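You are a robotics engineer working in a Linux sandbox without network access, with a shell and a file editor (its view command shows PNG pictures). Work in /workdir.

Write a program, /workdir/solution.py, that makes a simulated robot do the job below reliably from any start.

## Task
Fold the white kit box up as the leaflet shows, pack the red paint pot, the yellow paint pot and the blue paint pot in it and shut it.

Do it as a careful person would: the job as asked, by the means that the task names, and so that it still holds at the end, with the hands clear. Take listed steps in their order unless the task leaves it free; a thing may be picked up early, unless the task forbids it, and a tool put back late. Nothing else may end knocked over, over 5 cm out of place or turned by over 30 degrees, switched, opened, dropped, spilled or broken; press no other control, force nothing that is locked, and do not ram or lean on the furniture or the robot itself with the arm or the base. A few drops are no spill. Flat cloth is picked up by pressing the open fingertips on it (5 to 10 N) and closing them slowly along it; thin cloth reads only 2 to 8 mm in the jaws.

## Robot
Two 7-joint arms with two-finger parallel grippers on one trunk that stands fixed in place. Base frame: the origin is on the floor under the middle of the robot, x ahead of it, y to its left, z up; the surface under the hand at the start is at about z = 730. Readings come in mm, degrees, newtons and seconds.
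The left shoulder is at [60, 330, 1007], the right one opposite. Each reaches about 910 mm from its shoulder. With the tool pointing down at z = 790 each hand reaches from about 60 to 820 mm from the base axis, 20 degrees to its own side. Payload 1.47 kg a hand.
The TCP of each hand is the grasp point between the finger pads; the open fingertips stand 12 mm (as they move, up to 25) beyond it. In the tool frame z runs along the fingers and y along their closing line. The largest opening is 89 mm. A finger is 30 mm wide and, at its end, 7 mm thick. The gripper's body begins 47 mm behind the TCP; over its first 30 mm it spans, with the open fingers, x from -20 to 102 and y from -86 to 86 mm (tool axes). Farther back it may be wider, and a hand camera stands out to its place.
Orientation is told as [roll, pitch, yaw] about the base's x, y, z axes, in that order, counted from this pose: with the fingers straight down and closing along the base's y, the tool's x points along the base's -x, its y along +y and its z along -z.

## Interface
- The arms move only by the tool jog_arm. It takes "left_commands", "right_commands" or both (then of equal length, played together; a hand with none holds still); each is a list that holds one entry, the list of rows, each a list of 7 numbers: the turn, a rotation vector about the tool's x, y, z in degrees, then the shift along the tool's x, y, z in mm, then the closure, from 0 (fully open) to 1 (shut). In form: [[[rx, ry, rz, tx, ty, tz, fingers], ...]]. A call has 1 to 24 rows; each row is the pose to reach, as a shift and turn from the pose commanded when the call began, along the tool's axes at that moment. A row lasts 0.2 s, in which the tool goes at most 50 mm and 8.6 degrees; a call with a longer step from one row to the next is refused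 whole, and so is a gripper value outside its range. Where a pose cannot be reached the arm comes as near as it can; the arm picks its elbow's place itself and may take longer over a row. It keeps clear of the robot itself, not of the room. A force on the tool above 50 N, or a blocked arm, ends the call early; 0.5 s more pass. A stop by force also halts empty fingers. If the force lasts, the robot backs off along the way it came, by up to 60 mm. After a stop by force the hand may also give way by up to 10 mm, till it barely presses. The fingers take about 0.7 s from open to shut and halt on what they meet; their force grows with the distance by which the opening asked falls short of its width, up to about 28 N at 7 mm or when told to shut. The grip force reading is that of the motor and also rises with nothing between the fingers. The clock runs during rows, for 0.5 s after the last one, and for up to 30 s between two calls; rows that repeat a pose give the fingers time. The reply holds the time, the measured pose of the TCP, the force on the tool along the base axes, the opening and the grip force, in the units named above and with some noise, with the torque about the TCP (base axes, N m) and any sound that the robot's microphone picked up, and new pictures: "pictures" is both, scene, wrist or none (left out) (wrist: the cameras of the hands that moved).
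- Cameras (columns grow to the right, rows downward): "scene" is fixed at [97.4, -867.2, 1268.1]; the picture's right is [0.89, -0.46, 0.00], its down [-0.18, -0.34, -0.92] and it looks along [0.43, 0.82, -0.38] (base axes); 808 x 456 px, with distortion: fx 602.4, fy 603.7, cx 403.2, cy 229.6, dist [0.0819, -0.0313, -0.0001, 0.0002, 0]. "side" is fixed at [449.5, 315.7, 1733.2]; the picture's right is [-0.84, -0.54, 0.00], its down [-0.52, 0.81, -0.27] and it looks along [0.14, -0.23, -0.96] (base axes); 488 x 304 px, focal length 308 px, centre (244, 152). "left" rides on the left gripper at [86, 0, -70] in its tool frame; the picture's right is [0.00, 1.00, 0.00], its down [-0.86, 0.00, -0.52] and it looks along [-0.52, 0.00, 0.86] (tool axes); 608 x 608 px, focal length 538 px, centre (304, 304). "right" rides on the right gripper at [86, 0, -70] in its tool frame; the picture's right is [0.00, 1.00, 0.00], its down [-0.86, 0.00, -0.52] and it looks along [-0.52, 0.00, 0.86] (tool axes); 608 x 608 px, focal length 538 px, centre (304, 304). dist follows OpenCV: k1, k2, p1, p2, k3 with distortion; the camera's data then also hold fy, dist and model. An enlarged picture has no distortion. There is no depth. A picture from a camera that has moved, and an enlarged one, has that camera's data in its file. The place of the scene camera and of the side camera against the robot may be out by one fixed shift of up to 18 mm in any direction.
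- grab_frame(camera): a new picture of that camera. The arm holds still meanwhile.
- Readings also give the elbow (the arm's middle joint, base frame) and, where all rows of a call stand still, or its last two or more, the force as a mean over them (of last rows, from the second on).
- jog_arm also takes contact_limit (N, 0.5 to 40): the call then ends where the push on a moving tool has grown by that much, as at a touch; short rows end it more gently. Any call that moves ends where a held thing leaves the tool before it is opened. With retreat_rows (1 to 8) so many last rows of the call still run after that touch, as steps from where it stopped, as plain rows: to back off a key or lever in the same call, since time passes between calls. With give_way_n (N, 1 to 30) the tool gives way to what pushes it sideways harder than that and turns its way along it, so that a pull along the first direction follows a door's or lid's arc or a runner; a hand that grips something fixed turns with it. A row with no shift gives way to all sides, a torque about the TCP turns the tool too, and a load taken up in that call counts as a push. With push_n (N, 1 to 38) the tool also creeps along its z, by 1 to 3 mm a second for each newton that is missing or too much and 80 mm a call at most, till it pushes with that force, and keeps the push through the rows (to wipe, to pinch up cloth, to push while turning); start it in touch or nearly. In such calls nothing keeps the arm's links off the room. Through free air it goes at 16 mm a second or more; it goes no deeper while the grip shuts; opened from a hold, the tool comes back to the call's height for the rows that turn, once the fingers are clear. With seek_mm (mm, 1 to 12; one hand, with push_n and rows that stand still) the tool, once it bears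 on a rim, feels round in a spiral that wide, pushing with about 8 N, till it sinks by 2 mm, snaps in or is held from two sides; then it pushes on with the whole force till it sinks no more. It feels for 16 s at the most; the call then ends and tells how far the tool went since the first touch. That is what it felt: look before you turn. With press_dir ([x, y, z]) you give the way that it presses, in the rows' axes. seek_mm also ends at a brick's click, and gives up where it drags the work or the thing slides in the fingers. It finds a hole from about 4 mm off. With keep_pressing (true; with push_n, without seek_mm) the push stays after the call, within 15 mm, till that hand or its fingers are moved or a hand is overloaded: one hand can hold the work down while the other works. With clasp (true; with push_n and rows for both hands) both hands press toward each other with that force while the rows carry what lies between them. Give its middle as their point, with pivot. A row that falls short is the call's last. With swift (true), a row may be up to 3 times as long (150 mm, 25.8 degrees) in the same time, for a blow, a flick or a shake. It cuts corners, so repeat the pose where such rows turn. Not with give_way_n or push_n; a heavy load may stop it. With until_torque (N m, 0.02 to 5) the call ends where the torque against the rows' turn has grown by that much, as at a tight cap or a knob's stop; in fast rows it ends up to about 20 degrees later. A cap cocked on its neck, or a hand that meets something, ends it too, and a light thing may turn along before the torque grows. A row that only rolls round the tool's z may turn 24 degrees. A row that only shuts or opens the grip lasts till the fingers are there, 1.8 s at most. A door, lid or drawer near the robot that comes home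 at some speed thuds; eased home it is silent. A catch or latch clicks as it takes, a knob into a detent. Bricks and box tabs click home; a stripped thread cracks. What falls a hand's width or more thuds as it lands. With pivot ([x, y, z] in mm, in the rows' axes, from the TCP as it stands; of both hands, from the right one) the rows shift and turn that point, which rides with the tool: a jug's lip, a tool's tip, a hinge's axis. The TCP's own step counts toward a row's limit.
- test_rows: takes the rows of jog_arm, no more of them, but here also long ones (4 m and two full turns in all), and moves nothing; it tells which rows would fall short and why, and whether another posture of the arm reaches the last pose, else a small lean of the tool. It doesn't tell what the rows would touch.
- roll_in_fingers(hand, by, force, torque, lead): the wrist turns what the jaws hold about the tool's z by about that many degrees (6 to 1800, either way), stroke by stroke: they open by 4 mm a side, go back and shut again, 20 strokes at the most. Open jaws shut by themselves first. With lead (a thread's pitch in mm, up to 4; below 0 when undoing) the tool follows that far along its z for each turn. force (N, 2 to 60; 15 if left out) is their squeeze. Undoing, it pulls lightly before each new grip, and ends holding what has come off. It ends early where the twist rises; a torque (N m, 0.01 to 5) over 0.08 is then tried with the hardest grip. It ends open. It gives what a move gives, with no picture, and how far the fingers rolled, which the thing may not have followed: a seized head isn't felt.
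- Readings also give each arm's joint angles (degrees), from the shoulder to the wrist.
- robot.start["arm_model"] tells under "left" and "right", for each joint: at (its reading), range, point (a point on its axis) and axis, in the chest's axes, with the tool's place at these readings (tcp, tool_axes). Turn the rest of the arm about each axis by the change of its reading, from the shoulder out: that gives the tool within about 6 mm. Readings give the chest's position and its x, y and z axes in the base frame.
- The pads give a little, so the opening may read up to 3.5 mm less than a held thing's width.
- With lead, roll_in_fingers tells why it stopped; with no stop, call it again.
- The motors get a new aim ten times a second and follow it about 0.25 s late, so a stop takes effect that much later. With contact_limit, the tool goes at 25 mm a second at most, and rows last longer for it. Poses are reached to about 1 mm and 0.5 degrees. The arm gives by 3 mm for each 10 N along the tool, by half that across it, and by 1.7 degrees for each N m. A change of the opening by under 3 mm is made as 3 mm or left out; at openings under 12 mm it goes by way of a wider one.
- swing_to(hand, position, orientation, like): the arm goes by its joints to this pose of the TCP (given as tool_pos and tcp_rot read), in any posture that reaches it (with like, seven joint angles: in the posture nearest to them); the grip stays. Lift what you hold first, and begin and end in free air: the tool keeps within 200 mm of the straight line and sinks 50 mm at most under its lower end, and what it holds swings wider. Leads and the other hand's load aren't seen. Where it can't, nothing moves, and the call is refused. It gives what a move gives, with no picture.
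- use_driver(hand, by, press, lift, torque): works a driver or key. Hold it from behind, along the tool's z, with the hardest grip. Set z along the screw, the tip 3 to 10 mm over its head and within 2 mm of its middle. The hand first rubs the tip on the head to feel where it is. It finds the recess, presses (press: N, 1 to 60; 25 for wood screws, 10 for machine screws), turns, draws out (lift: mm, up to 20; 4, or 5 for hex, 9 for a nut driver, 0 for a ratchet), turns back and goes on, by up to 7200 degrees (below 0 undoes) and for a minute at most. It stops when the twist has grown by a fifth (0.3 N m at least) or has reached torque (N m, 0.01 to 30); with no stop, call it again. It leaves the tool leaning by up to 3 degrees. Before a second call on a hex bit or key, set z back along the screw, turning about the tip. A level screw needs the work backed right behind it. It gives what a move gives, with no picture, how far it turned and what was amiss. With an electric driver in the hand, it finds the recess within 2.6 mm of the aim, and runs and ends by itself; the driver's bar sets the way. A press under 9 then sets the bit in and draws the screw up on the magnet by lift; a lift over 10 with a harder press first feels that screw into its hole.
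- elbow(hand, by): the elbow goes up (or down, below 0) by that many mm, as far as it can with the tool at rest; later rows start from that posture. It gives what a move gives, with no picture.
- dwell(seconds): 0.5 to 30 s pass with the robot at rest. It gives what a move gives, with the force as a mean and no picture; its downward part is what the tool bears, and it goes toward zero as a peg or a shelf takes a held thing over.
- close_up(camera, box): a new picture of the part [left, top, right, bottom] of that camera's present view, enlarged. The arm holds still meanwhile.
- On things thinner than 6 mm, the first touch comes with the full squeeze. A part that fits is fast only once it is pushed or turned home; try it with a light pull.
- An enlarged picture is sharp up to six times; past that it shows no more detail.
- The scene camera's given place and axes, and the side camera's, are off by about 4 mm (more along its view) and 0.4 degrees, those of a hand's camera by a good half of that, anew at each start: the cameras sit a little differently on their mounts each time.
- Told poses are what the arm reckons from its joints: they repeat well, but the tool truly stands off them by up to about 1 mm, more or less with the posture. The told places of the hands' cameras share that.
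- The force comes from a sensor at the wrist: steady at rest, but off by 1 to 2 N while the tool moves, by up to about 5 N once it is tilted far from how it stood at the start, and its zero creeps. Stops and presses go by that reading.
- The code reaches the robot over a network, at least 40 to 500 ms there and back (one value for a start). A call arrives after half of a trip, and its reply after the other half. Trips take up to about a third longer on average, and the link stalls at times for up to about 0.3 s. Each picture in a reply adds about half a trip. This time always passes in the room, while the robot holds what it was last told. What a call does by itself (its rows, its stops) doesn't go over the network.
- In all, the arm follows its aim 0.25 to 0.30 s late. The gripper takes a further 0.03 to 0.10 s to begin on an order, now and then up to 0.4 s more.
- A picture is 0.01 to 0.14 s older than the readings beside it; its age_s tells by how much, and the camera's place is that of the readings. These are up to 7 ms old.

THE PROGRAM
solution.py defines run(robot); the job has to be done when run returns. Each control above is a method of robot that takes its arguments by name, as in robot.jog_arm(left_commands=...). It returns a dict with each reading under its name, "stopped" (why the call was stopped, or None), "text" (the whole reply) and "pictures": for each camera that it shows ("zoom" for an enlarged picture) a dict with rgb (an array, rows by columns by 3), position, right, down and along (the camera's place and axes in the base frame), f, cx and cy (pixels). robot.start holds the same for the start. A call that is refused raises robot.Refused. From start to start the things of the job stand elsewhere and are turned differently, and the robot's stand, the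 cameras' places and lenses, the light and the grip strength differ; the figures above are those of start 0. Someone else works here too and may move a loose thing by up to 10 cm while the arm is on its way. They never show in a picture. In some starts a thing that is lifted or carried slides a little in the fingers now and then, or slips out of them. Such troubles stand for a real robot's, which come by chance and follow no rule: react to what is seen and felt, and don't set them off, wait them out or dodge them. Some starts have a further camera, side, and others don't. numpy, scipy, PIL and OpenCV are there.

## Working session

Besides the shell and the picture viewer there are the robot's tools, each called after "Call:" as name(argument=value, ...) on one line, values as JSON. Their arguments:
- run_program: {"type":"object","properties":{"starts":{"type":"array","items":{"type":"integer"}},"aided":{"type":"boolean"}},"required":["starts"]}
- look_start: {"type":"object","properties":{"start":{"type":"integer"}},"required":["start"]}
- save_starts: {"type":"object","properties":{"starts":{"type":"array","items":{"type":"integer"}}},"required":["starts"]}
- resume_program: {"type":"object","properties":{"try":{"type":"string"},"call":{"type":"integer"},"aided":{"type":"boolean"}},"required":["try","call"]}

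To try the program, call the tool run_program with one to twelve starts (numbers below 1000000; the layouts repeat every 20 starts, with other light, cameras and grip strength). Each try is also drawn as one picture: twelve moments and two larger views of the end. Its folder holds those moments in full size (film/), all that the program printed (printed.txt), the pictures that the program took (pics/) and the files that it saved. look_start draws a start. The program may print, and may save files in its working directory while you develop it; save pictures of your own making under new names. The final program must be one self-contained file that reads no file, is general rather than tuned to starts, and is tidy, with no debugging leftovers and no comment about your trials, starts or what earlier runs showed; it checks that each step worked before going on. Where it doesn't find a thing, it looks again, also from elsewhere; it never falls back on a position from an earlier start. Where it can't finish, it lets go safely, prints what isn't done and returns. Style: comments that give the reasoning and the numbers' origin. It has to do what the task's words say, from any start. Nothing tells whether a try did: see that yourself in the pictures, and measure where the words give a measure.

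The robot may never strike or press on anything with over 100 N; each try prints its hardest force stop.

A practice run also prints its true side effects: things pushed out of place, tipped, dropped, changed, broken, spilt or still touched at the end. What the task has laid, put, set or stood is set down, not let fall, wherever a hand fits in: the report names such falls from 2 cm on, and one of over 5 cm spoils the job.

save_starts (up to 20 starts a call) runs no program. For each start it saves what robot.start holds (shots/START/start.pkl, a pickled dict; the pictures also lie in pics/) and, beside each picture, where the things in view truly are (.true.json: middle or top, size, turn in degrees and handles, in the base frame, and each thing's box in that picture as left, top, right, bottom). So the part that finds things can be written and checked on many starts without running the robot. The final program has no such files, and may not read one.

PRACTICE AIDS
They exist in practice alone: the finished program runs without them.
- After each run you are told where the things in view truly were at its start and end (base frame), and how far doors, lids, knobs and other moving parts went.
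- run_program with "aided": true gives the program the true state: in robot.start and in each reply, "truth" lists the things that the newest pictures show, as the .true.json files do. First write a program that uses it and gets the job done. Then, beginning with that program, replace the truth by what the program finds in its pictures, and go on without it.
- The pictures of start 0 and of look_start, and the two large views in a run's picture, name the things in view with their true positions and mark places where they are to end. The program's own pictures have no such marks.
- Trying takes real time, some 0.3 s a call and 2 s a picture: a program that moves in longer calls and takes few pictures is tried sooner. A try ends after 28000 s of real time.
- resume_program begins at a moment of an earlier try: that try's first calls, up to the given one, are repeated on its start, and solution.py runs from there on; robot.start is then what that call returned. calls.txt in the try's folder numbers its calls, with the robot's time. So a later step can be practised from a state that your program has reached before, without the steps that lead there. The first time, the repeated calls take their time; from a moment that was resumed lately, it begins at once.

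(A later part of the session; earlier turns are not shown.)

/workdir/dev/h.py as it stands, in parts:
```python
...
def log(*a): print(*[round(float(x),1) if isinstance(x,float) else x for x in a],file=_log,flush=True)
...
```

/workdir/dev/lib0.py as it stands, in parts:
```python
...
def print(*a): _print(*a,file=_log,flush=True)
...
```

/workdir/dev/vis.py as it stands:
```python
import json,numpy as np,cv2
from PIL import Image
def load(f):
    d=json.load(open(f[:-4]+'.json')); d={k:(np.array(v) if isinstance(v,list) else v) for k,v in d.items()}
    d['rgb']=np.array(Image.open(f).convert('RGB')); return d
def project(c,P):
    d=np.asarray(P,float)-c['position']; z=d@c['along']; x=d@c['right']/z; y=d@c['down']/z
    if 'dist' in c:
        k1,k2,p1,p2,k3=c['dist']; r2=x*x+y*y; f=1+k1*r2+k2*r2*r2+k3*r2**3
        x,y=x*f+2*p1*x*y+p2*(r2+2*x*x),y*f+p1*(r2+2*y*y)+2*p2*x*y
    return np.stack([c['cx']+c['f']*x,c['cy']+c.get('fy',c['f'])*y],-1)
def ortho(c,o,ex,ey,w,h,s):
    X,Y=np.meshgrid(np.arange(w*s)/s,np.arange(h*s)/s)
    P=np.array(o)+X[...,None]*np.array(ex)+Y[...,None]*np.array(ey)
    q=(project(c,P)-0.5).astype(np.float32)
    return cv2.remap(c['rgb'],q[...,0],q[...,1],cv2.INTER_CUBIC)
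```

```bash
cd /workdir; for s in 44 53; do echo == $s; sed -n '/STEP 8/,/STEP 9/p' runs/048_start$s/log.txt | cut -c1-170 | head -${1:-48}; done
```

```text
== 44
STEP 8 fold and lock the front wall call 158 t 329.8
 159 r watch<approach [   0.5 -140.3  282.6] F [-0.9 -0.2 -1.6] w 88.8 q [105  58 -86] 
 160 l approach<hold [ 1.7 59.4 84.8] F [ 0.1 -0.3 -0.5] w 0.0 q [130  48 -36] 
LOOK 161 (514.0,187.0,0.5) NS=78 FS=75 NBE=86 FBE=88 NFE=87 FFE=86 err [-0.4 -0.6] 0.3 
 162 l hold<fold_front [ 1.5 49.2 10.7] F [ 0.3 -0.5 -0.5] w 0.0 q [129  41 -46]  0.0 -0.0 -0.0 87.2 85.8
 163 l press<hold [ 1.9 49.1  5.1] F [-0.3  0.9  2.2] w 0.0 q [129  41 -47] 
 164 l press<hold [ 2.1 49.1  3.8] F [ 2.6  3.5 25.6] w 0.0 q [130  40 -49] 
LOOK 165 (515.0,187.0,0.8) NS=78 FS=75 NBE=86 FBE=88 NFE=87 FFE=86 err [-1.3 -0.5] 0.1 
 166 r square_sides<fold_front [-141.   -38.5   94.2] F [-0.5 -0.1  0. ] w 0.0 q [101  56  38]  0.0 -0.0 -0.0 87.2 85.8
 167 r square_sides<fold_front [-141.6  -38.3   39.6] F [-0.9  0.1  0.5] w 0.0 q [102  50  35]  0.0 -0.0 -0.0 87.2 85.7
 168 r square_sides<fold_front [-112.2  -38.1   39.7] F [-1.5  0.3  0. ] w 0.0 q [98 52 33]  0.0 -0.0 -0.0 87.2 85.7
 169 r square_sides<fold_front [-127.   -38.    94.4] F [-1.2  0.1  0. ] w 0.0 q [98 58 36]  0.0 -0.0 -0.0 87.2 85.7
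 170 r square_sides<fold_front [147.4 -38.2  94.1] F [-1.   0.2 -0.3] w 0.0 q [69 42 16]  0.0 -0.0 -0.0 87.2 85.7
 171 r square_sides<fold_front [146.9 -37.5  40.3] F [-1.   0.2 -0.1] w 0.0 q [69 37 13]  0.0 -0.0 -0.0 87.2 85.7
 172 r square_sides<fold_front [117.2 -37.8  39.4] F [-0.5  0.3 -0.2] w 0.0 q [78 33 12]  0.0 -0.0 -0.0 87.2 85.7
 173 r square_sides<fold_front [132.2 -38.8  94. ] F [-0.6  0.1 -0.6] w 0.0 q [74 40 15]  0.0 -0.0 -0.0 87.1 85.7
 174 r watch<square_sides [  -0.  -140.8  283.7] F [-0.7 -0.1 -1.4] w 88.8 q [105  56 -84] 
LOOK 175 (514.0,187.0,0.8) NS=86 FS=83 NBE=86 FBE=88 NFE=87 FFE=86 err [-0.5 -0.6] 0.1 NS:85 FS:82 
 176 r feel_floor<prise_front [  -0.3 -173.1   91.2] F [-0.6  0.3  0.1] w 0.0 q [105  48 -61] 
 177 r lower<feel_floor [   0.1 -172.5    9.9] F [-0.8  0.1  0.2] w 0.0 q [107  38 -64] 
 178 r lower<feel_floor [  -0.1 -172.3    2.8] F [-2.3 -1.   5. ] w 0.0 q [107  37 -64] 
 179 r feel_floor<prise_front [  -0.7 -218.6   11. ] F [-0.8  0.2  0.3] w 0.0 q [114  35 -68] 
 180 r lower<load [  -0.7 -219.     8.9] F [-0.8  0.1  0.2] w 0.0 q [114  35 -68] 
 181 r lower<load [  -0.3 -219.1    0.3] F [-0.2  0.4  2.2] w 0.0 q [114  34 -69] 
 182 r load<prise_front [  -0.3 -211.7    0.6] F [-0.2 -3.   3.9] w 0.0 q [112  35 -68] 
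 183 r load<prise_front [  -0.3 -211.6    0.7] F [ -2.8 -10.7   5.6] w 0.0 q [112  36 -67] 
 184 r prise_front<roll_over [  -0.3 -184.1   47.4] F [-1.7 -9.4 11.1] w 0.0 q [108  42 -63]  -0.1 12.4 50.4 87.1 85.7
 185 r prise_front<roll_over [  -0.  -224.9   61.5] F [-0.6  0.1  0.4] w 0.0 q [114  41 -67]  -0.0 1.4 21.5 87.1 85.7
 186 r roll_over<fold_front [  34.3 -211.     7.1] F [-0.6 -0.1 -1.3] w 0.0 q [111  46 -37]  -0.0 1.4 21.5 87.1 85.7
 187 r roll_over<fold_front [  36.5 -177.7   33.9] F [-1.2 -5.7  1.9] w 0.0 q [109  46 -30]  -0.0 11.0 47.1 87.1 85.7
 188 r roll_over<fold_front [ 33.9 -62.5  79.9] F [-4.4 -2.2  9. ] w 46.7 q [ 98  43 -13]  86.9 8.8 45.3 89.2 89.0
 189 r roll_over<fold_front [ 35.4 -72.9  37. ] F [-4.5 -2.7 13.7] w 45.1 q [74 60 24]  90.6 21.0 109.4 92.8 91.4
 190 r roll_over<fold_front [ 42.  -75.2  52.7] F [-1.3 -1.5 39.5] w 26.4 q [110   6  43]  90.6 33.0 108.8 91.6 91.6
 191 r fold_front<placed [ 41.4 -73.8  49.4] F [ 0.3  1.6 34.4] w 24.3 q [110   6  43]  88.9 82.0 63.7 90.6 90.6
TROUBLE the inner wall has not turned in
 192 r unpinch<let_go [ 43.1 -72.5  41.3] F [10.7  8.9 20.5] w 51.5 q [108   6  42] 
 193 r unpinch<let_go [ 34.6 -80.9  95. ] F [-1.   0.7  0.4] w 49.6 q [112  12  40] 
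 194 r unpinch<let_go [ 33.3 -79.1  96. ] F [-0.9  0.4  0.3] w 49.3 q [72 68 25] 
 195 l unpress<let_go [ 1.8 48.5 18.4] F [ 0.6 -0.1 -0.3] w 0.0 q [130  42 -45] 
 196 l let_go<<module> [-1.  84.2 79.3] F [ 0.3 -0.4 -0.4] w 0.0 q [130  49 -39] 
STEP 8 fold and lock the front wall call 196 t 411.7
 197 r watch<approach [  -0.3 -140.5  283. ] F [-0.4 -0.1 -1.2] w 88.8 q [105  56 -84] 
 198 l approach<hold [ 1.5 59.5 85.5] F [ 0.4 -0.4 -0.3] w 0.0 q [130  48 -36] 
LOOK 199 (513.0,186.0,0.3) NS=86 FS=83 NBE=86 FBE=87 NFE=87 FFE=86 FW=51 WT=41 IW=62 err [-1.3 -1.6] 0.3 FW:51 WT:37 IW:62 
 200 l hold<fold_front [ 1.8 48.7 10.3] F [ 0.2 -0.3 -0.4] w 0.0 q [130  41 -46]  50.8 41.4 62.3 87.2 85.8
 201 l press<hold [ 1.7 48.6  5.2] F [ 0.4 -0.2  2. ] w 0.0 q [130  40 -47] 
 202 l press<hold [ 1.7 48.6  3.8] F [ 2.3  2.3 26.4] w 0.0 q [130  40 -48] 
 203 l press<hold [ 1.8 48.6  3.7] F [ 0.4  3.7 29.4] w 0.0 q [130  40 -48] 
== 53
STEP 8 fold and lock the front wall call 151 t 331.6
 152 r watch<approach [   0.3 -140.8  282.4] F [0.5 0.  0.3] w 88.8 q [122  48 -78] 
 153 l approach<hold [-0.1 60.5 84.4] F [ 1.  -0.1 -0.3] w 0.0 q [148  44 -38] 
LOOK 154 (427.0,188.0,0.5) NS=77 FS=74 NBE=86 FBE=87 NFE=86 FFE=87 err [-0.1 -1.5] 0.1 
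 155 l hold<fold_front [ 0.6 50.2  9.8] F [ 1.  -0.4 -0.3] w 0.0 q [147  36 -52]  0.1 -0.0 -0.0 85.6 87.1
 156 l press<hold [ 0.3 50.1  4.7] F [ 0.  -0.1  3.6] w 0.0 q [146  36 -53] 
 157 l press<hold [ 0.1 49.9  3.4] F [ 1.8  3.5 28.3] w 0.0 q [146  36 -54] 
LOOK 158 (427.0,188.0,0.5) NS=77 FS=74 NBE=86 FBE=87 NFE=86 FFE=87 err [ 0.1 -1.4] 0.1 
 159 r square_sides<fold_front [-140.8  -38.3   93.1] F [0.1 0.1 0.4] w 0.0 q [113  48  68]  0.1 -0.0 -0.0 85.6 87.1
 160 r square_sides<fold_front [-140.8  -38.6   38.4] F [0.2 0.1 0.8] w 0.0 q [115  40  70]  0.1 -0.0 -0.0 85.6 87.1
 161 r square_sides<fold_front [-111.5  -38.4   38.1] F [-3.  -0.6  1.6] w 0.0 q [111  42  67]  0.1 -0.0 -0.0 85.6 87.1
 162 r square_sides<fold_front [-125.8  -38.7   93.1] F [0.  0.2 0.1] w 0.0 q [112  48  67]  0.1 -0.0 -0.0 85.6 87.1
 163 r square_sides<fold_front [145.6 -38.6  94.3] F [0.3 0.2 0.7] w 0.0 q [74 51 45]  0.1 -0.0 -0.0 85.6 87.1
 164 r square_sides<fold_front [145.6 -38.5  39.9] F [ 0.2 -0.1  1.1] w 0.0 q [76 45 46]  0.1 -0.0 -0.0 85.6 87.1
 165 r square_sides<fold_front [115.5 -39.   39.1] F [1.  0.3 0.9] w 0.0 q [84 41 48]  0.1 -0.0 -0.0 85.6 87.1
 166 r square_sides<fold_front [130.  -38.3  94.3] F [0.2 0.6 0.3] w 0.0 q [79 49 47]  0.1 -0.0 -0.0 85.6 87.1
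 167 r watch<square_sides [  -0.4 -141.3  282.8] F [0.7 0.9 0. ] w 88.8 q [122  50 -81] 
LOOK 168 (427.0,187.0,0.5) NS=86 FS=84 NBE=86 FBE=87 NFE=86 FFE=87 err [ 0.2 -0.7] 0.1 NS:86 FS:83 
 169 r feel_floor<prise_front [   1.8 -173.6   91. ] F [0.1 0.8 0.5] w 0.0 q [121  44 -33] 
 170 r lower<feel_floor [   1.3 -173.5    9.1] F [-0.4  0.4  0.3] w 0.0 q [122  34 -26] 
 171 r lower<feel_floor [   1.7 -173.2    2.9] F [-1.2 -1.4  6.1] w 0.0 q [122  33 -26] 
 172 r feel_floor<prise_front [   1.3 -220.    10.8] F [0.1 0.5 0.1] w 0.0 q [129  30 -31] 
 173 r lower<load [   1.2 -220.     7.5] F [0.3 0.  0.8] w 0.0 q [129  30 -30] 
 174 r lower<load [   1.1 -220.     0.7] F [0.4 0.6 0.5] w 0.0 q [129  29 -30] 
 175 r load<prise_front [   1.7 -211.4    0.6] F [ 0.5 -2.6  2.5] w 0.0 q [128  30 -28] 
 176 r load<prise_front [   1.7 -211.4    0.8] F [-0.2 -9.4  2.7] w 0.0 q [127  31 -28] 
 177 r prise_front<roll_over [   0.6 -183.5   48.6] F [ 3.3 -7.6  8.1] w 0.0 q [124  38 -30]  -0.1 20.1 42.6 85.6 87.1
 178 r prise_front<roll_over [   0.5 -225.5   60.3] F [-0.1  0.1  0.4] w 0.0 q [130  36 -37]  -0.0 5.1 16.8 85.6 87.1
 179 r roll_over<fold_front [  35.8 -212.2    7. ] F [0.7 0.8 0.5] w 0.0 q [132  15 -29]  -0.0 5.1 16.8 85.6 87.1
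 180 r roll_over<fold_front [  38.9 -178.1   34.4] F [-0.1 -7.1  6.2] w 0.0 q [130  16 -22]  -0.1 16.4 41.5 85.6 87.1
 181 r roll_over<fold_front [ 35.8 -65.3  73.3] F [-0.1 -1.   3.8] w 44.4 q [119  16   0]  50.1 19.8 94.8 85.7 84.7
 182 r roll_over<fold_front [ 36.3 -74.3  29.5] F [ 0.1 -0.4  4.2] w 34.3 q [96 47 46]  53.0 16.5 97.6 85.7 84.8
  NOTE stopped in row 3 (right hand): the held thing left the tool; the commanded pose is now the measured one [-1.1, -0.5, 4.2] [0.5, -0.7, 2.2]
 184 l go<roll_over [-0.  51.1  3.2] F [ 0.6  4.8 31.9] w 0.0 q [147  36 -55]  44.6 15.4 99.4 85.7 82.6
 185 r roll_over<fold_front [ 42.5 -81.9  33.6] F [ 6.9 -1.5 20.5] w 34.1 q [120   9 107]  37.5 15.9 109.5 88.9 87.3
 186 r fold_front<placed [ 42.4 -82.8  32.9] F [ 6.8 -2.6 19.2] w 33.6 q [120   8 107]  36.8 15.9 109.7 88.9 87.4
TROUBLE the inner wall has not turned in
 187 r unpinch<let_go [ 33.6 -80.9  23.2] F [-1.5  1.   4. ] w 60.7 q [120   8 108] 
 188 r unpinch<let_go [ 34.5 -82.2  94.2] F [0.5 0.1 1.2] w 58.8 q [122  16 101] 
 189 r unpinch<let_go [ 35.3 -81.1  94.1] F [ 0.1 -0.1  0.4] w 58.8 q [95 54 41] 
 190 l unpress<let_go [ 0.3 49.9 17.1] F [ 0.8 -0.4 -0.2] w 0.0 q [147  37 -50] 
 191 l let_go<<module> [-2.9 85.7 77.6] F [ 0.6 -0.2  0. ] w 0.0 q [148  45 -41] 
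STEP 8 fold and lock the front wall call 191 t 421.2
 192 r watch<approach [  -0.  -141.7  281.5] F [0.8 0.7 0.2] w 86.9 q [123  48 -78] 
 193 l approach<hold [-0.1 60.  84. ] F [ 0.9 -0.2 -0.1] w 0.0 q [148  44 -37] 
LOOK 194 NONE TRUE (427.0,188.0,1.0) NS=86 FS=84 NBE=86 FBE=87 NFE=86 FFE=87 FW=14
 195 r look<approach [  -0.7 -178.9  449.8] F [1.  0.8 0.3] w 86.9 q [108  69 -72] 
LOOK 196 (427.0,188.0,1.0) NS=86 FS=84 NBE=86 FBE=87 NFE=86 FFE=87 FW=14 err [-0.1 -6.7] -0.1 FW:13 WT:73 IW:35 BW:8 LID:1 LF:0 NS:85 NBE:79 NFE:92 NW:0 FS:83 FBE:79 FFE:
```

```bash
cd /workdir && echo == 50; sed -n '/STEP 8/,/STEP 9/p' runs/048_start50/log.txt | cut -c1-190 | head -62
```

```text
== 50
STEP 8 fold and lock the front wall call 151 t 324.6
 152 r watch<approach [  -0.1 -141.   281.6] F [0.1 0.1 0.3] w 88.8 q [122  48 -78] 
 153 l approach<hold [ 0.2 60.6 84.7] F [-0.4  0.4  0.5] w 0.0 q [148  45 -38] 
LOOK 154 (428.0,188.0,0.3) NS=77 FS=75 NBE=85 FBE=87 NFE=86 FFE=87 err [ 0.1 -0.3] 0.2 
 155 l hold<fold_front [ 1.  51.  10.8] F [0.  0.4 0.3] w 0.0 q [146  36 -52]  0.0 -0.0 -0.0 86.1 87.0
 156 l press<hold [ 0.7 50.8  5.4] F [-1.9  0.9  4.7] w 0.0 q [146  36 -53] 
 157 l press<hold [ 0.9 50.5  4.4] F [ 1.2  3.3 28.2] w 0.0 q [146  36 -55] 
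LOOK 158 (428.0,188.0,0.3) NS=77 FS=75 NBE=85 FBE=87 NFE=86 FFE=87 err [ 0.1 -0.3] 0.3 
 159 r square_sides<fold_front [-141.5  -39.3   92.3] F [-0.2 -0.1 -0.3] w 0.0 q [113  48  66]  0.0 -0.0 -0.0 86.1 87.0
 160 r square_sides<fold_front [-140.9  -38.9   37.3] F [-0.1 -0.2  0.3] w 0.0 q [115  40  67]  0.0 -0.0 -0.0 86.1 87.0
 161 r square_sides<fold_front [-112.1  -38.6   37.4] F [-1.6  0.4  0.3] w 0.0 q [111  41  63]  0.0 -0.0 -0.0 86.1 87.0
 162 r square_sides<fold_front [-126.4  -38.5   92.9] F [ 0.1 -0.3  0.1] w 0.0 q [111  48  64]  0.0 -0.0 -0.0 86.1 87.0
 163 r square_sides<fold_front [143.8 -38.5  94. ] F [0.2 0.3 0.1] w 0.0 q [75 50 42]  0.0 -0.0 -0.0 86.1 87.0
 164 r square_sides<fold_front [144.1 -38.7  38.8] F [ 0.1 -0.1  0.1] w 0.0 q [76 44 42]  0.0 -0.0 -0.0 86.1 87.0
 165 r square_sides<fold_front [113.9 -38.3  38.8] F [0.9 0.3 0.2] w 0.0 q [84 41 44]  0.0 -0.0 -0.0 86.1 87.0
 166 r square_sides<fold_front [129.4 -38.5  93.9] F [ 0.2 -0.1  0. ] w 0.0 q [79 49 43]  0.0 -0.0 -0.0 86.1 87.0
 167 r watch<square_sides [  -0.3 -141.1  282.3] F [0.4 0.3 0.1] w 88.4 q [122  49 -80] 
LOOK 168 (427.0,188.0,0.3) NS=86 FS=84 NBE=85 FBE=87 NFE=86 FFE=87 err [ 0.6 -0.3] 0.3 NS:86 FS:83 
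 169 r feel_floor<prise_front [   1.2 -173.8   90.6] F [0.1 0.3 0.2] w 0.0 q [121  43 -36] 
 170 r lower<feel_floor [   0.8 -173.7    8.4] F [ 0.  -0.2 -0.1] w 0.0 q [122  33 -30] 
 171 r lower<feel_floor [   1.1 -173.2    3.2] F [-1.9 -2.3  6.3] w 0.0 q [122  32 -30] 
 172 r feel_floor<prise_front [   0.5 -221.1    9.5] F [0. 0. 0.] w 0.0 q [130  30 -35] 
 173 r lower<load [   1.1 -220.3    7.4] F [ 0.1 -0.1  0.2] w 0.0 q [129  30 -34] 
 174 r lower<load [   1.2 -220.1    0.7] F [-0.4 -0.7  1.7] w 0.0 q [129  29 -34] 
 175 r load<prise_front [   1.6 -212.3    0.8] F [ 0.1 -2.3  3. ] w 0.0 q [128  29 -33] 
 176 r load<prise_front [   1.5 -212.2    1. ] F [-0.1 -9.2  2.5] w 0.0 q [127  30 -32] 
 177 r prise_front<roll_over [   0.2 -183.3   48.8] F [ 2.6 -8.2  8.8] w 0.0 q [124  37 -33]  -0.1 15.5 48.4 86.1 87.0
 178 r prise_front<roll_over [   1.  -225.7   59.8] F [ 0.  -0.1  0.1] w 0.0 q [130  36 -40]  0.0 2.9 20.2 86.1 87.0
 179 r roll_over<fold_front [  36.3 -213.5    6. ] F [-0.1  0.  -0.1] w 0.0 q [130  21 -35]  0.0 2.9 20.2 86.1 87.0
 180 r roll_over<fold_front [  35.9 -176.    31.8] F [ 0.3 -1.4 -0.6] w 0.0 q [128  21 -27]  10.7 9.9 32.8 86.1 87.0
 181 r roll_over<fold_front [ 35.6 -67.2  72.5] F [-0.6 -3.2  2.3] w 44.8 q [118  19  -5]  90.6 14.0 40.7 91.3 91.1
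 182 r roll_over<fold_front [ 36.2 -74.1  28.7] F [0.8 2.4 2.4] w 27.6 q [96 46 44]  89.6 26.8 118.3 89.6 89.5
 183 r roll_over<fold_front [ 35.8 -79.8  26.8] F [-1.   0.2  7.6] w 16.0 q [121   7  99]  90.5 43.9 124.6 89.9 89.9
 184 r fold_front<placed [ 35.4 -83.2  24.8] F [-2.5 -2.6  7.1] w 9.2 q [122   7  99]  90.5 57.6 121.7 90.0 90.0
 185 r fold_front<placed [ 35.8 -83.2  24.4] F [-2.2 -2.2  4.7] w 9.2 q [122   7  99]  90.5 59.3 120.0 90.0 90.0
 186 r press_wall<fold_front [ 35.9 -83.1  24.3] F [-1.3 -2.2  7.6] w 9.2 q [122   7 100]  90.5 59.8 119.6 90.0 90.0
 187 r press_wall<fold_front [ 35.7 -83.3  23.8] F [-1.7 -1.5 13.7] w 9.2 q [122   6 100]  90.5 60.4 119.2 90.0 90.0
 188 r press_wall<fold_front [ 35.8 -83.3  22.3] F [-0.2 -0.5 16.4] w 9.2 q [122   6  99]  90.5 60.7 118.8 90.0 90.0
 189 r press_wall<fold_front [ 35.3 -83.3  20.5] F [-1.7 -2.9 23.3] w 9.2 q [122   6  99]  90.4 61.3 118.3 90.0 90.0
 190 r press_wall<fold_front [ 35.3 -83.1  20. ] F [-1.4 -1.9 27.4] w 9.2 q [122   6  99]  90.2 64.5 115.2 89.8 89.8
 191 r press_wall<fold_front [ 35.2 -83.2  19.1] F [-0.9 -0.8 30. ] w 9.6 q [122   6  99]  90.0 68.9 111.0 89.6 89.6
  NOTE heard: click, click
 192 r press_wall<fold_front [ 35.3 -83.3  17.7] F [-1.9 -0.5 31.9] w 9.6 q [122   6  99]  89.6 80.4 100.0 89.6 89.6
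 193 r press_wall<fold_front [ 35.2 -83.3  17.1] F [ 0.2 -3.1 35. ] w 9.6 q [122   6  99]  89.6 81.9 98.5 89.6 89.6
 195 r press_wall<fold_front [ 34.8 -83.4  20.7] F [-1.6 -0.9 -1.7] w 9.6 q [121   7  97]  89.5 87.6 92.9 89.6 89.6
  NOTE stops so far: 1, the hardest at 50 N
  NOTE stopped in row 1 (left hand): the force on the tool passed its limit at 50 N (the readings are from after the stop); the commanded pose is now the measured one [-0.9, -0.1, 3.7] [-0.1
 196 r unpinch<press_wall [ 36.5 -82.3  23.4] F [-0.1  0.6 -0.7] w 30.0 q [121   7  98]  89.5 86.0 93.2 89.6 89.6
TROUBLE the right arm stopped: stopped in row 1 (left hand): the force on the tool passed its limit at 50 N (the readings are from after the stop); the commanded pose is now the measured one
  NOTE stops so far: 1, the hardest at 50 N
 197 r unpinch<let_go [ 36.7 -82.3  22.8] F [ 0.1  0.3 -0.2] w 55.2 q [121   7  98] 
  NOTE stops so far: 1, the hardest at 50 N
 198 r unpinch<let_go [ 36.5 -82.9  94.1] F [ 0.1  0.4 -0.2] w 55.2 q [123  14  92] 
  NOTE stops so far: 1, the hardest at 50 N
 199 r unpinch<let_go [ 36.3 -81.9  94.7] F [0.  0.4 0.4] w 55.2 q [95 55 40] 
  NOTE stops so far: 1, the hardest at 50 N
 200 l unpress<let_go [ 0.2 50.2 17.3] F [-0.4  0.4 -0.1] w 0.0 q [147  37 -52] 
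  NOTE stops so far: 1, the hardest at 50 N
 201 l let_go<<module> [-2.5 85.7 76.8] F [-0.1  0.5 -0.1] w 0.0 q [148  45 -42] 
STEP 8 fold and lock the front wall call 201 t 428.6
  NOTE stops so far: 1, the hardest at 50 N
 202 r watch<approach [   1.3 -142.2  281.4] F [-0.2  0.1  0.1] w 86.8 q [122  48 -77] 
```

```bash
cd /workdir && python3 - <<'E'
import glob,re
for d in sorted(glob.glob('runs/044_start*')+glob.glob('runs/048_start*')):
    L=[l for l in open(d+'/log.txt') if 'prise_front<roll' in l or ' roll_over<fold' in l][:7]
    def f(l):
        a=re.findall(r'\[([^\]]*)\]',l); t=[float(x) for x in a[0].split()]; F=[float(x) for x in a[1].split()]; r=[float(x) for x in l.split(']')[-1].split()[-5:]]
        return t,F,r,float(l.split(' w ')[1].split()[0])
    P=[f(l) for l in L]
    print(d[5:].replace('start',''),'| prised %2.0f %2.0f rest %2.0f %2.0f'%(*P[0][2][1:3],*P[1][2][1:3]),'| tip0 %.1f %.1f'%(abs(P[2][0][1])-abs(P[1][0][1])+12,P[2][0][2]),'| under F %4.1f %4.1f A %2.0f %2.0f %2.0f'%(abs(P[3][1][1]),P[3][1][2],*P[3][2][:3]),'| up F %4.1f %4.1f A %2.0f %2.0f %2.0f'%(P[4][1][1],P[4][1][2],*P[4][2][:3]),'| roll w %2.0f Fz %4.1f A %2.0f %2.0f %3.0f'%(P[5][3],P[5][1][2],*P[5][2][:3]))
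E
cat dev/geo2.py | head -50
```

```text
044_20 | prised 18 44 rest  4 18 | tip0 -0.6 4.7 | under F  2.1  0.2 A 10 12 31 | up F -2.5  2.4 A 91 17 38 | roll w 30 Fz  7.6 A 89 25 113
044_22 | prised 14 51 rest  2 22 | tip0 -0.9 5.1 | under F  2.0 -0.2 A  8  9 36 | up F -2.7  2.5 A 90 14 44 | roll w 28 Fz  2.7 A 90 26 119
044_23 | prised 12 52 rest  1 23 | tip0 -2.2 6.3 | under F  1.8 -0.6 A 10  8 35 | up F -2.5  1.8 A 91 12 44 | roll w 30 Fz  4.6 A 90 23 116
044_24 | prised 14 49 rest  3 21 | tip0 -0.2 5.0 | under F  2.2  0.1 A  9 10 34 | up F -2.5  2.1 A 91 14 43 | roll w 30 Fz  7.1 A 90 25 115
044_26 | prised 14 51 rest  2 22 | tip0 -0.3 5.0 | under F  2.2  0.2 A  8  8 36 | up F -2.8  1.7 A 90 13 44 | roll w 30 Fz  5.1 A 90 24 116
044_30 | prised 13 50 rest  2 21 | tip0 1.4 6.3 | under F  1.5 -0.6 A 10  9 35 | up F -2.4  1.8 A 90 13 43 | roll w 28 Fz  3.7 A 90 26 118
044_33 | prised 14 48 rest  2 20 | tip0 1.3 6.1 | under F  4.7  2.7 A -0 11 41 | up F -1.1  2.8 A 90 10 45 | roll w 30 Fz  5.5 A 90 24 116
044_34 | prised 16 48 rest  3 20 | tip0 -1.5 5.7 | under F  1.2 -1.1 A 10 10 34 | up F -2.5  1.9 A 91 14 40 | roll w 30 Fz  5.6 A 90 24 116
044_35 | prised 16 48 rest  3 20 | tip0 -1.0 6.6 | under F  5.6  2.3 A -0 13 45 | up F -1.1  2.2 A 90  9 45 | roll w 30 Fz  5.9 A 90 22 115
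044_36 | prised 12 53 rest  1 23 | tip0 0.1 5.8 | under F  1.4 -0.4 A  9  8 37 | up F  1.7  1.8 A 90 11 44 | roll w 24 Fz  2.6 A 90 27 125
044_37 | prised 16 50 rest  4 21 | tip0 -0.1 6.2 | under F  1.0 -1.0 A 10 10 33 | up F -1.8  1.8 A 91 14 42 | roll w 30 Fz  5.9 A 89 25 114
044_38 | prised 14 50 rest  2 21 | tip0 -0.7 6.5 | under F  2.4 -0.5 A 10 10 35 | up F -3.5  3.4 A 91 13 42 | roll w 28 Fz  2.0 A 90 25 119
048_42 | prised 16 48 rest  3 20 | tip0 -0.6 6.5 | under F  1.6  0.2 A 10 10 33 | up F -2.2  2.5 A 90 14 41 | roll w 29 Fz  4.0 A 90 25 118
048_44 | prised 12 50 rest  1 22 | tip0 -1.9 7.1 | under F  5.7  1.9 A -0 11 47 | up F -2.2  9.0 A 87  9 45 | roll w 45 Fz 13.7 A 91 21 109
048_48 | prised 13 52 rest  2 23 | tip0 -0.7 5.7 | under F  2.2 -0.3 A  8  8 36 | up F -2.6  1.6 A 90 12 44 | roll w 27 Fz  4.2 A 90 26 120
048_50 | prised 16 48 rest  3 20 | tip0 -0.2 6.0 | under F  1.4 -0.6 A 11 10 33 | up F -3.2  2.3 A 91 14 41 | roll w 28 Fz  2.4 A 90 27 118
048_52 | prised 17 47 rest  4 19 | tip0 0.2 4.8 | under F  1.3 -0.4 A 10 11 32 | up F -2.2  2.1 A 91 16 40 | roll w 28 Fz  4.5 A 90 27 117
048_53 | prised 20 43 rest  5 17 | tip0 -1.3 7.0 | under F  7.1  6.2 A -0 16 42 | up F -1.0  3.8 A 50 20 95 | roll w 34 Fz  4.2 A 53 16  98
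048_54 | prised 15 49 rest  3 21 | tip0 0.3 5.3 | under F  2.2  0.4 A 10 10 34 | up F -2.7  2.4 A 91 14 41 | roll w 30 Fz  5.0 A 90 25 116
048_55 | prised 14 48 rest  3 20 | tip0 0.2 5.8 | under F  1.2 -1.1 A 10 10 34 | up F -2.4  1.8 A 91 14 42 | roll w 28 Fz  5.1 A 90 25 116
048_57 | prised 12 53 rest  1 23 | tip0 0.2 7.6 | under F  4.2  1.3 A  1  9 43 | up F -2.4  4.3 A 90  8 45 | roll w 32 Fz  4.5 A 90 20 115
048_58 | prised 19 43 rest  6 18 | tip0 0.1 6.3 | under F  1.6 -1.1 A 10 13 30 | up F -1.9  1.5 A 90 18 37 | roll w 26 Fz  2.9 A 90 30 118
048_59 | prised 15 48 rest  3 21 | tip0 -0.7 6.8 | under F  0.2 -1.6 A 10 10 34 | up F -1.0  1.2 A 90 14 41 | roll w 27 Fz  2.8 A 90 26 120
import pickle,numpy as np,cv2
from vis import *
from PIL import Image
E=[450,300,250,400,400,300,450,350,250,300,300,350,300,300,350,400,350,450,350,400]
tiles=[]
for n in range(20):
    S=pickle.load(open(f'../shots/{n}/start.pkl','rb'))
    c={k:(np.array(v) if isinstance(v,(list,tuple)) else v) for k,v in S['pictures']['side'].items()}
    e=E[n]
    im=ortho(c,[e+560,850,730],[0,-1,0],[-1,0,0],1350,620,0.35).copy() if False else None
    X,Y=np.meshgrid(np.arange(0,1350,2.8),np.arange(0,620,2.8))
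    P=np.stack([e+560-Y,850-X,730+0*X],-1)
    q=(project(c,P)-0.5).astype(np.float32)
    im=cv2.remap(c['rgb'],q[...,0],q[...,1],cv2.INTER_LINEAR)
    for d in (0,350,400): cv2.line(im,(0,int((560-d)/2.8)),(2000,int((560-d)/2.8)),(255,0,0),1)
    for y in (-400,0,400): cv2.line(im,(int((850-y)/2.8),0),(int((850-y)/2.8),999),(0,0,255),1)
    cv2.putText(im,str(n),(5,20),0,0.7,(255,255,0),2)
    tiles.append(im)
M=np.vstack([np.hstack(tiles[i:i+4]) for i in range(0,20,4)])
Image.fromarray(M).save('v.png'); print(M.shape)
```

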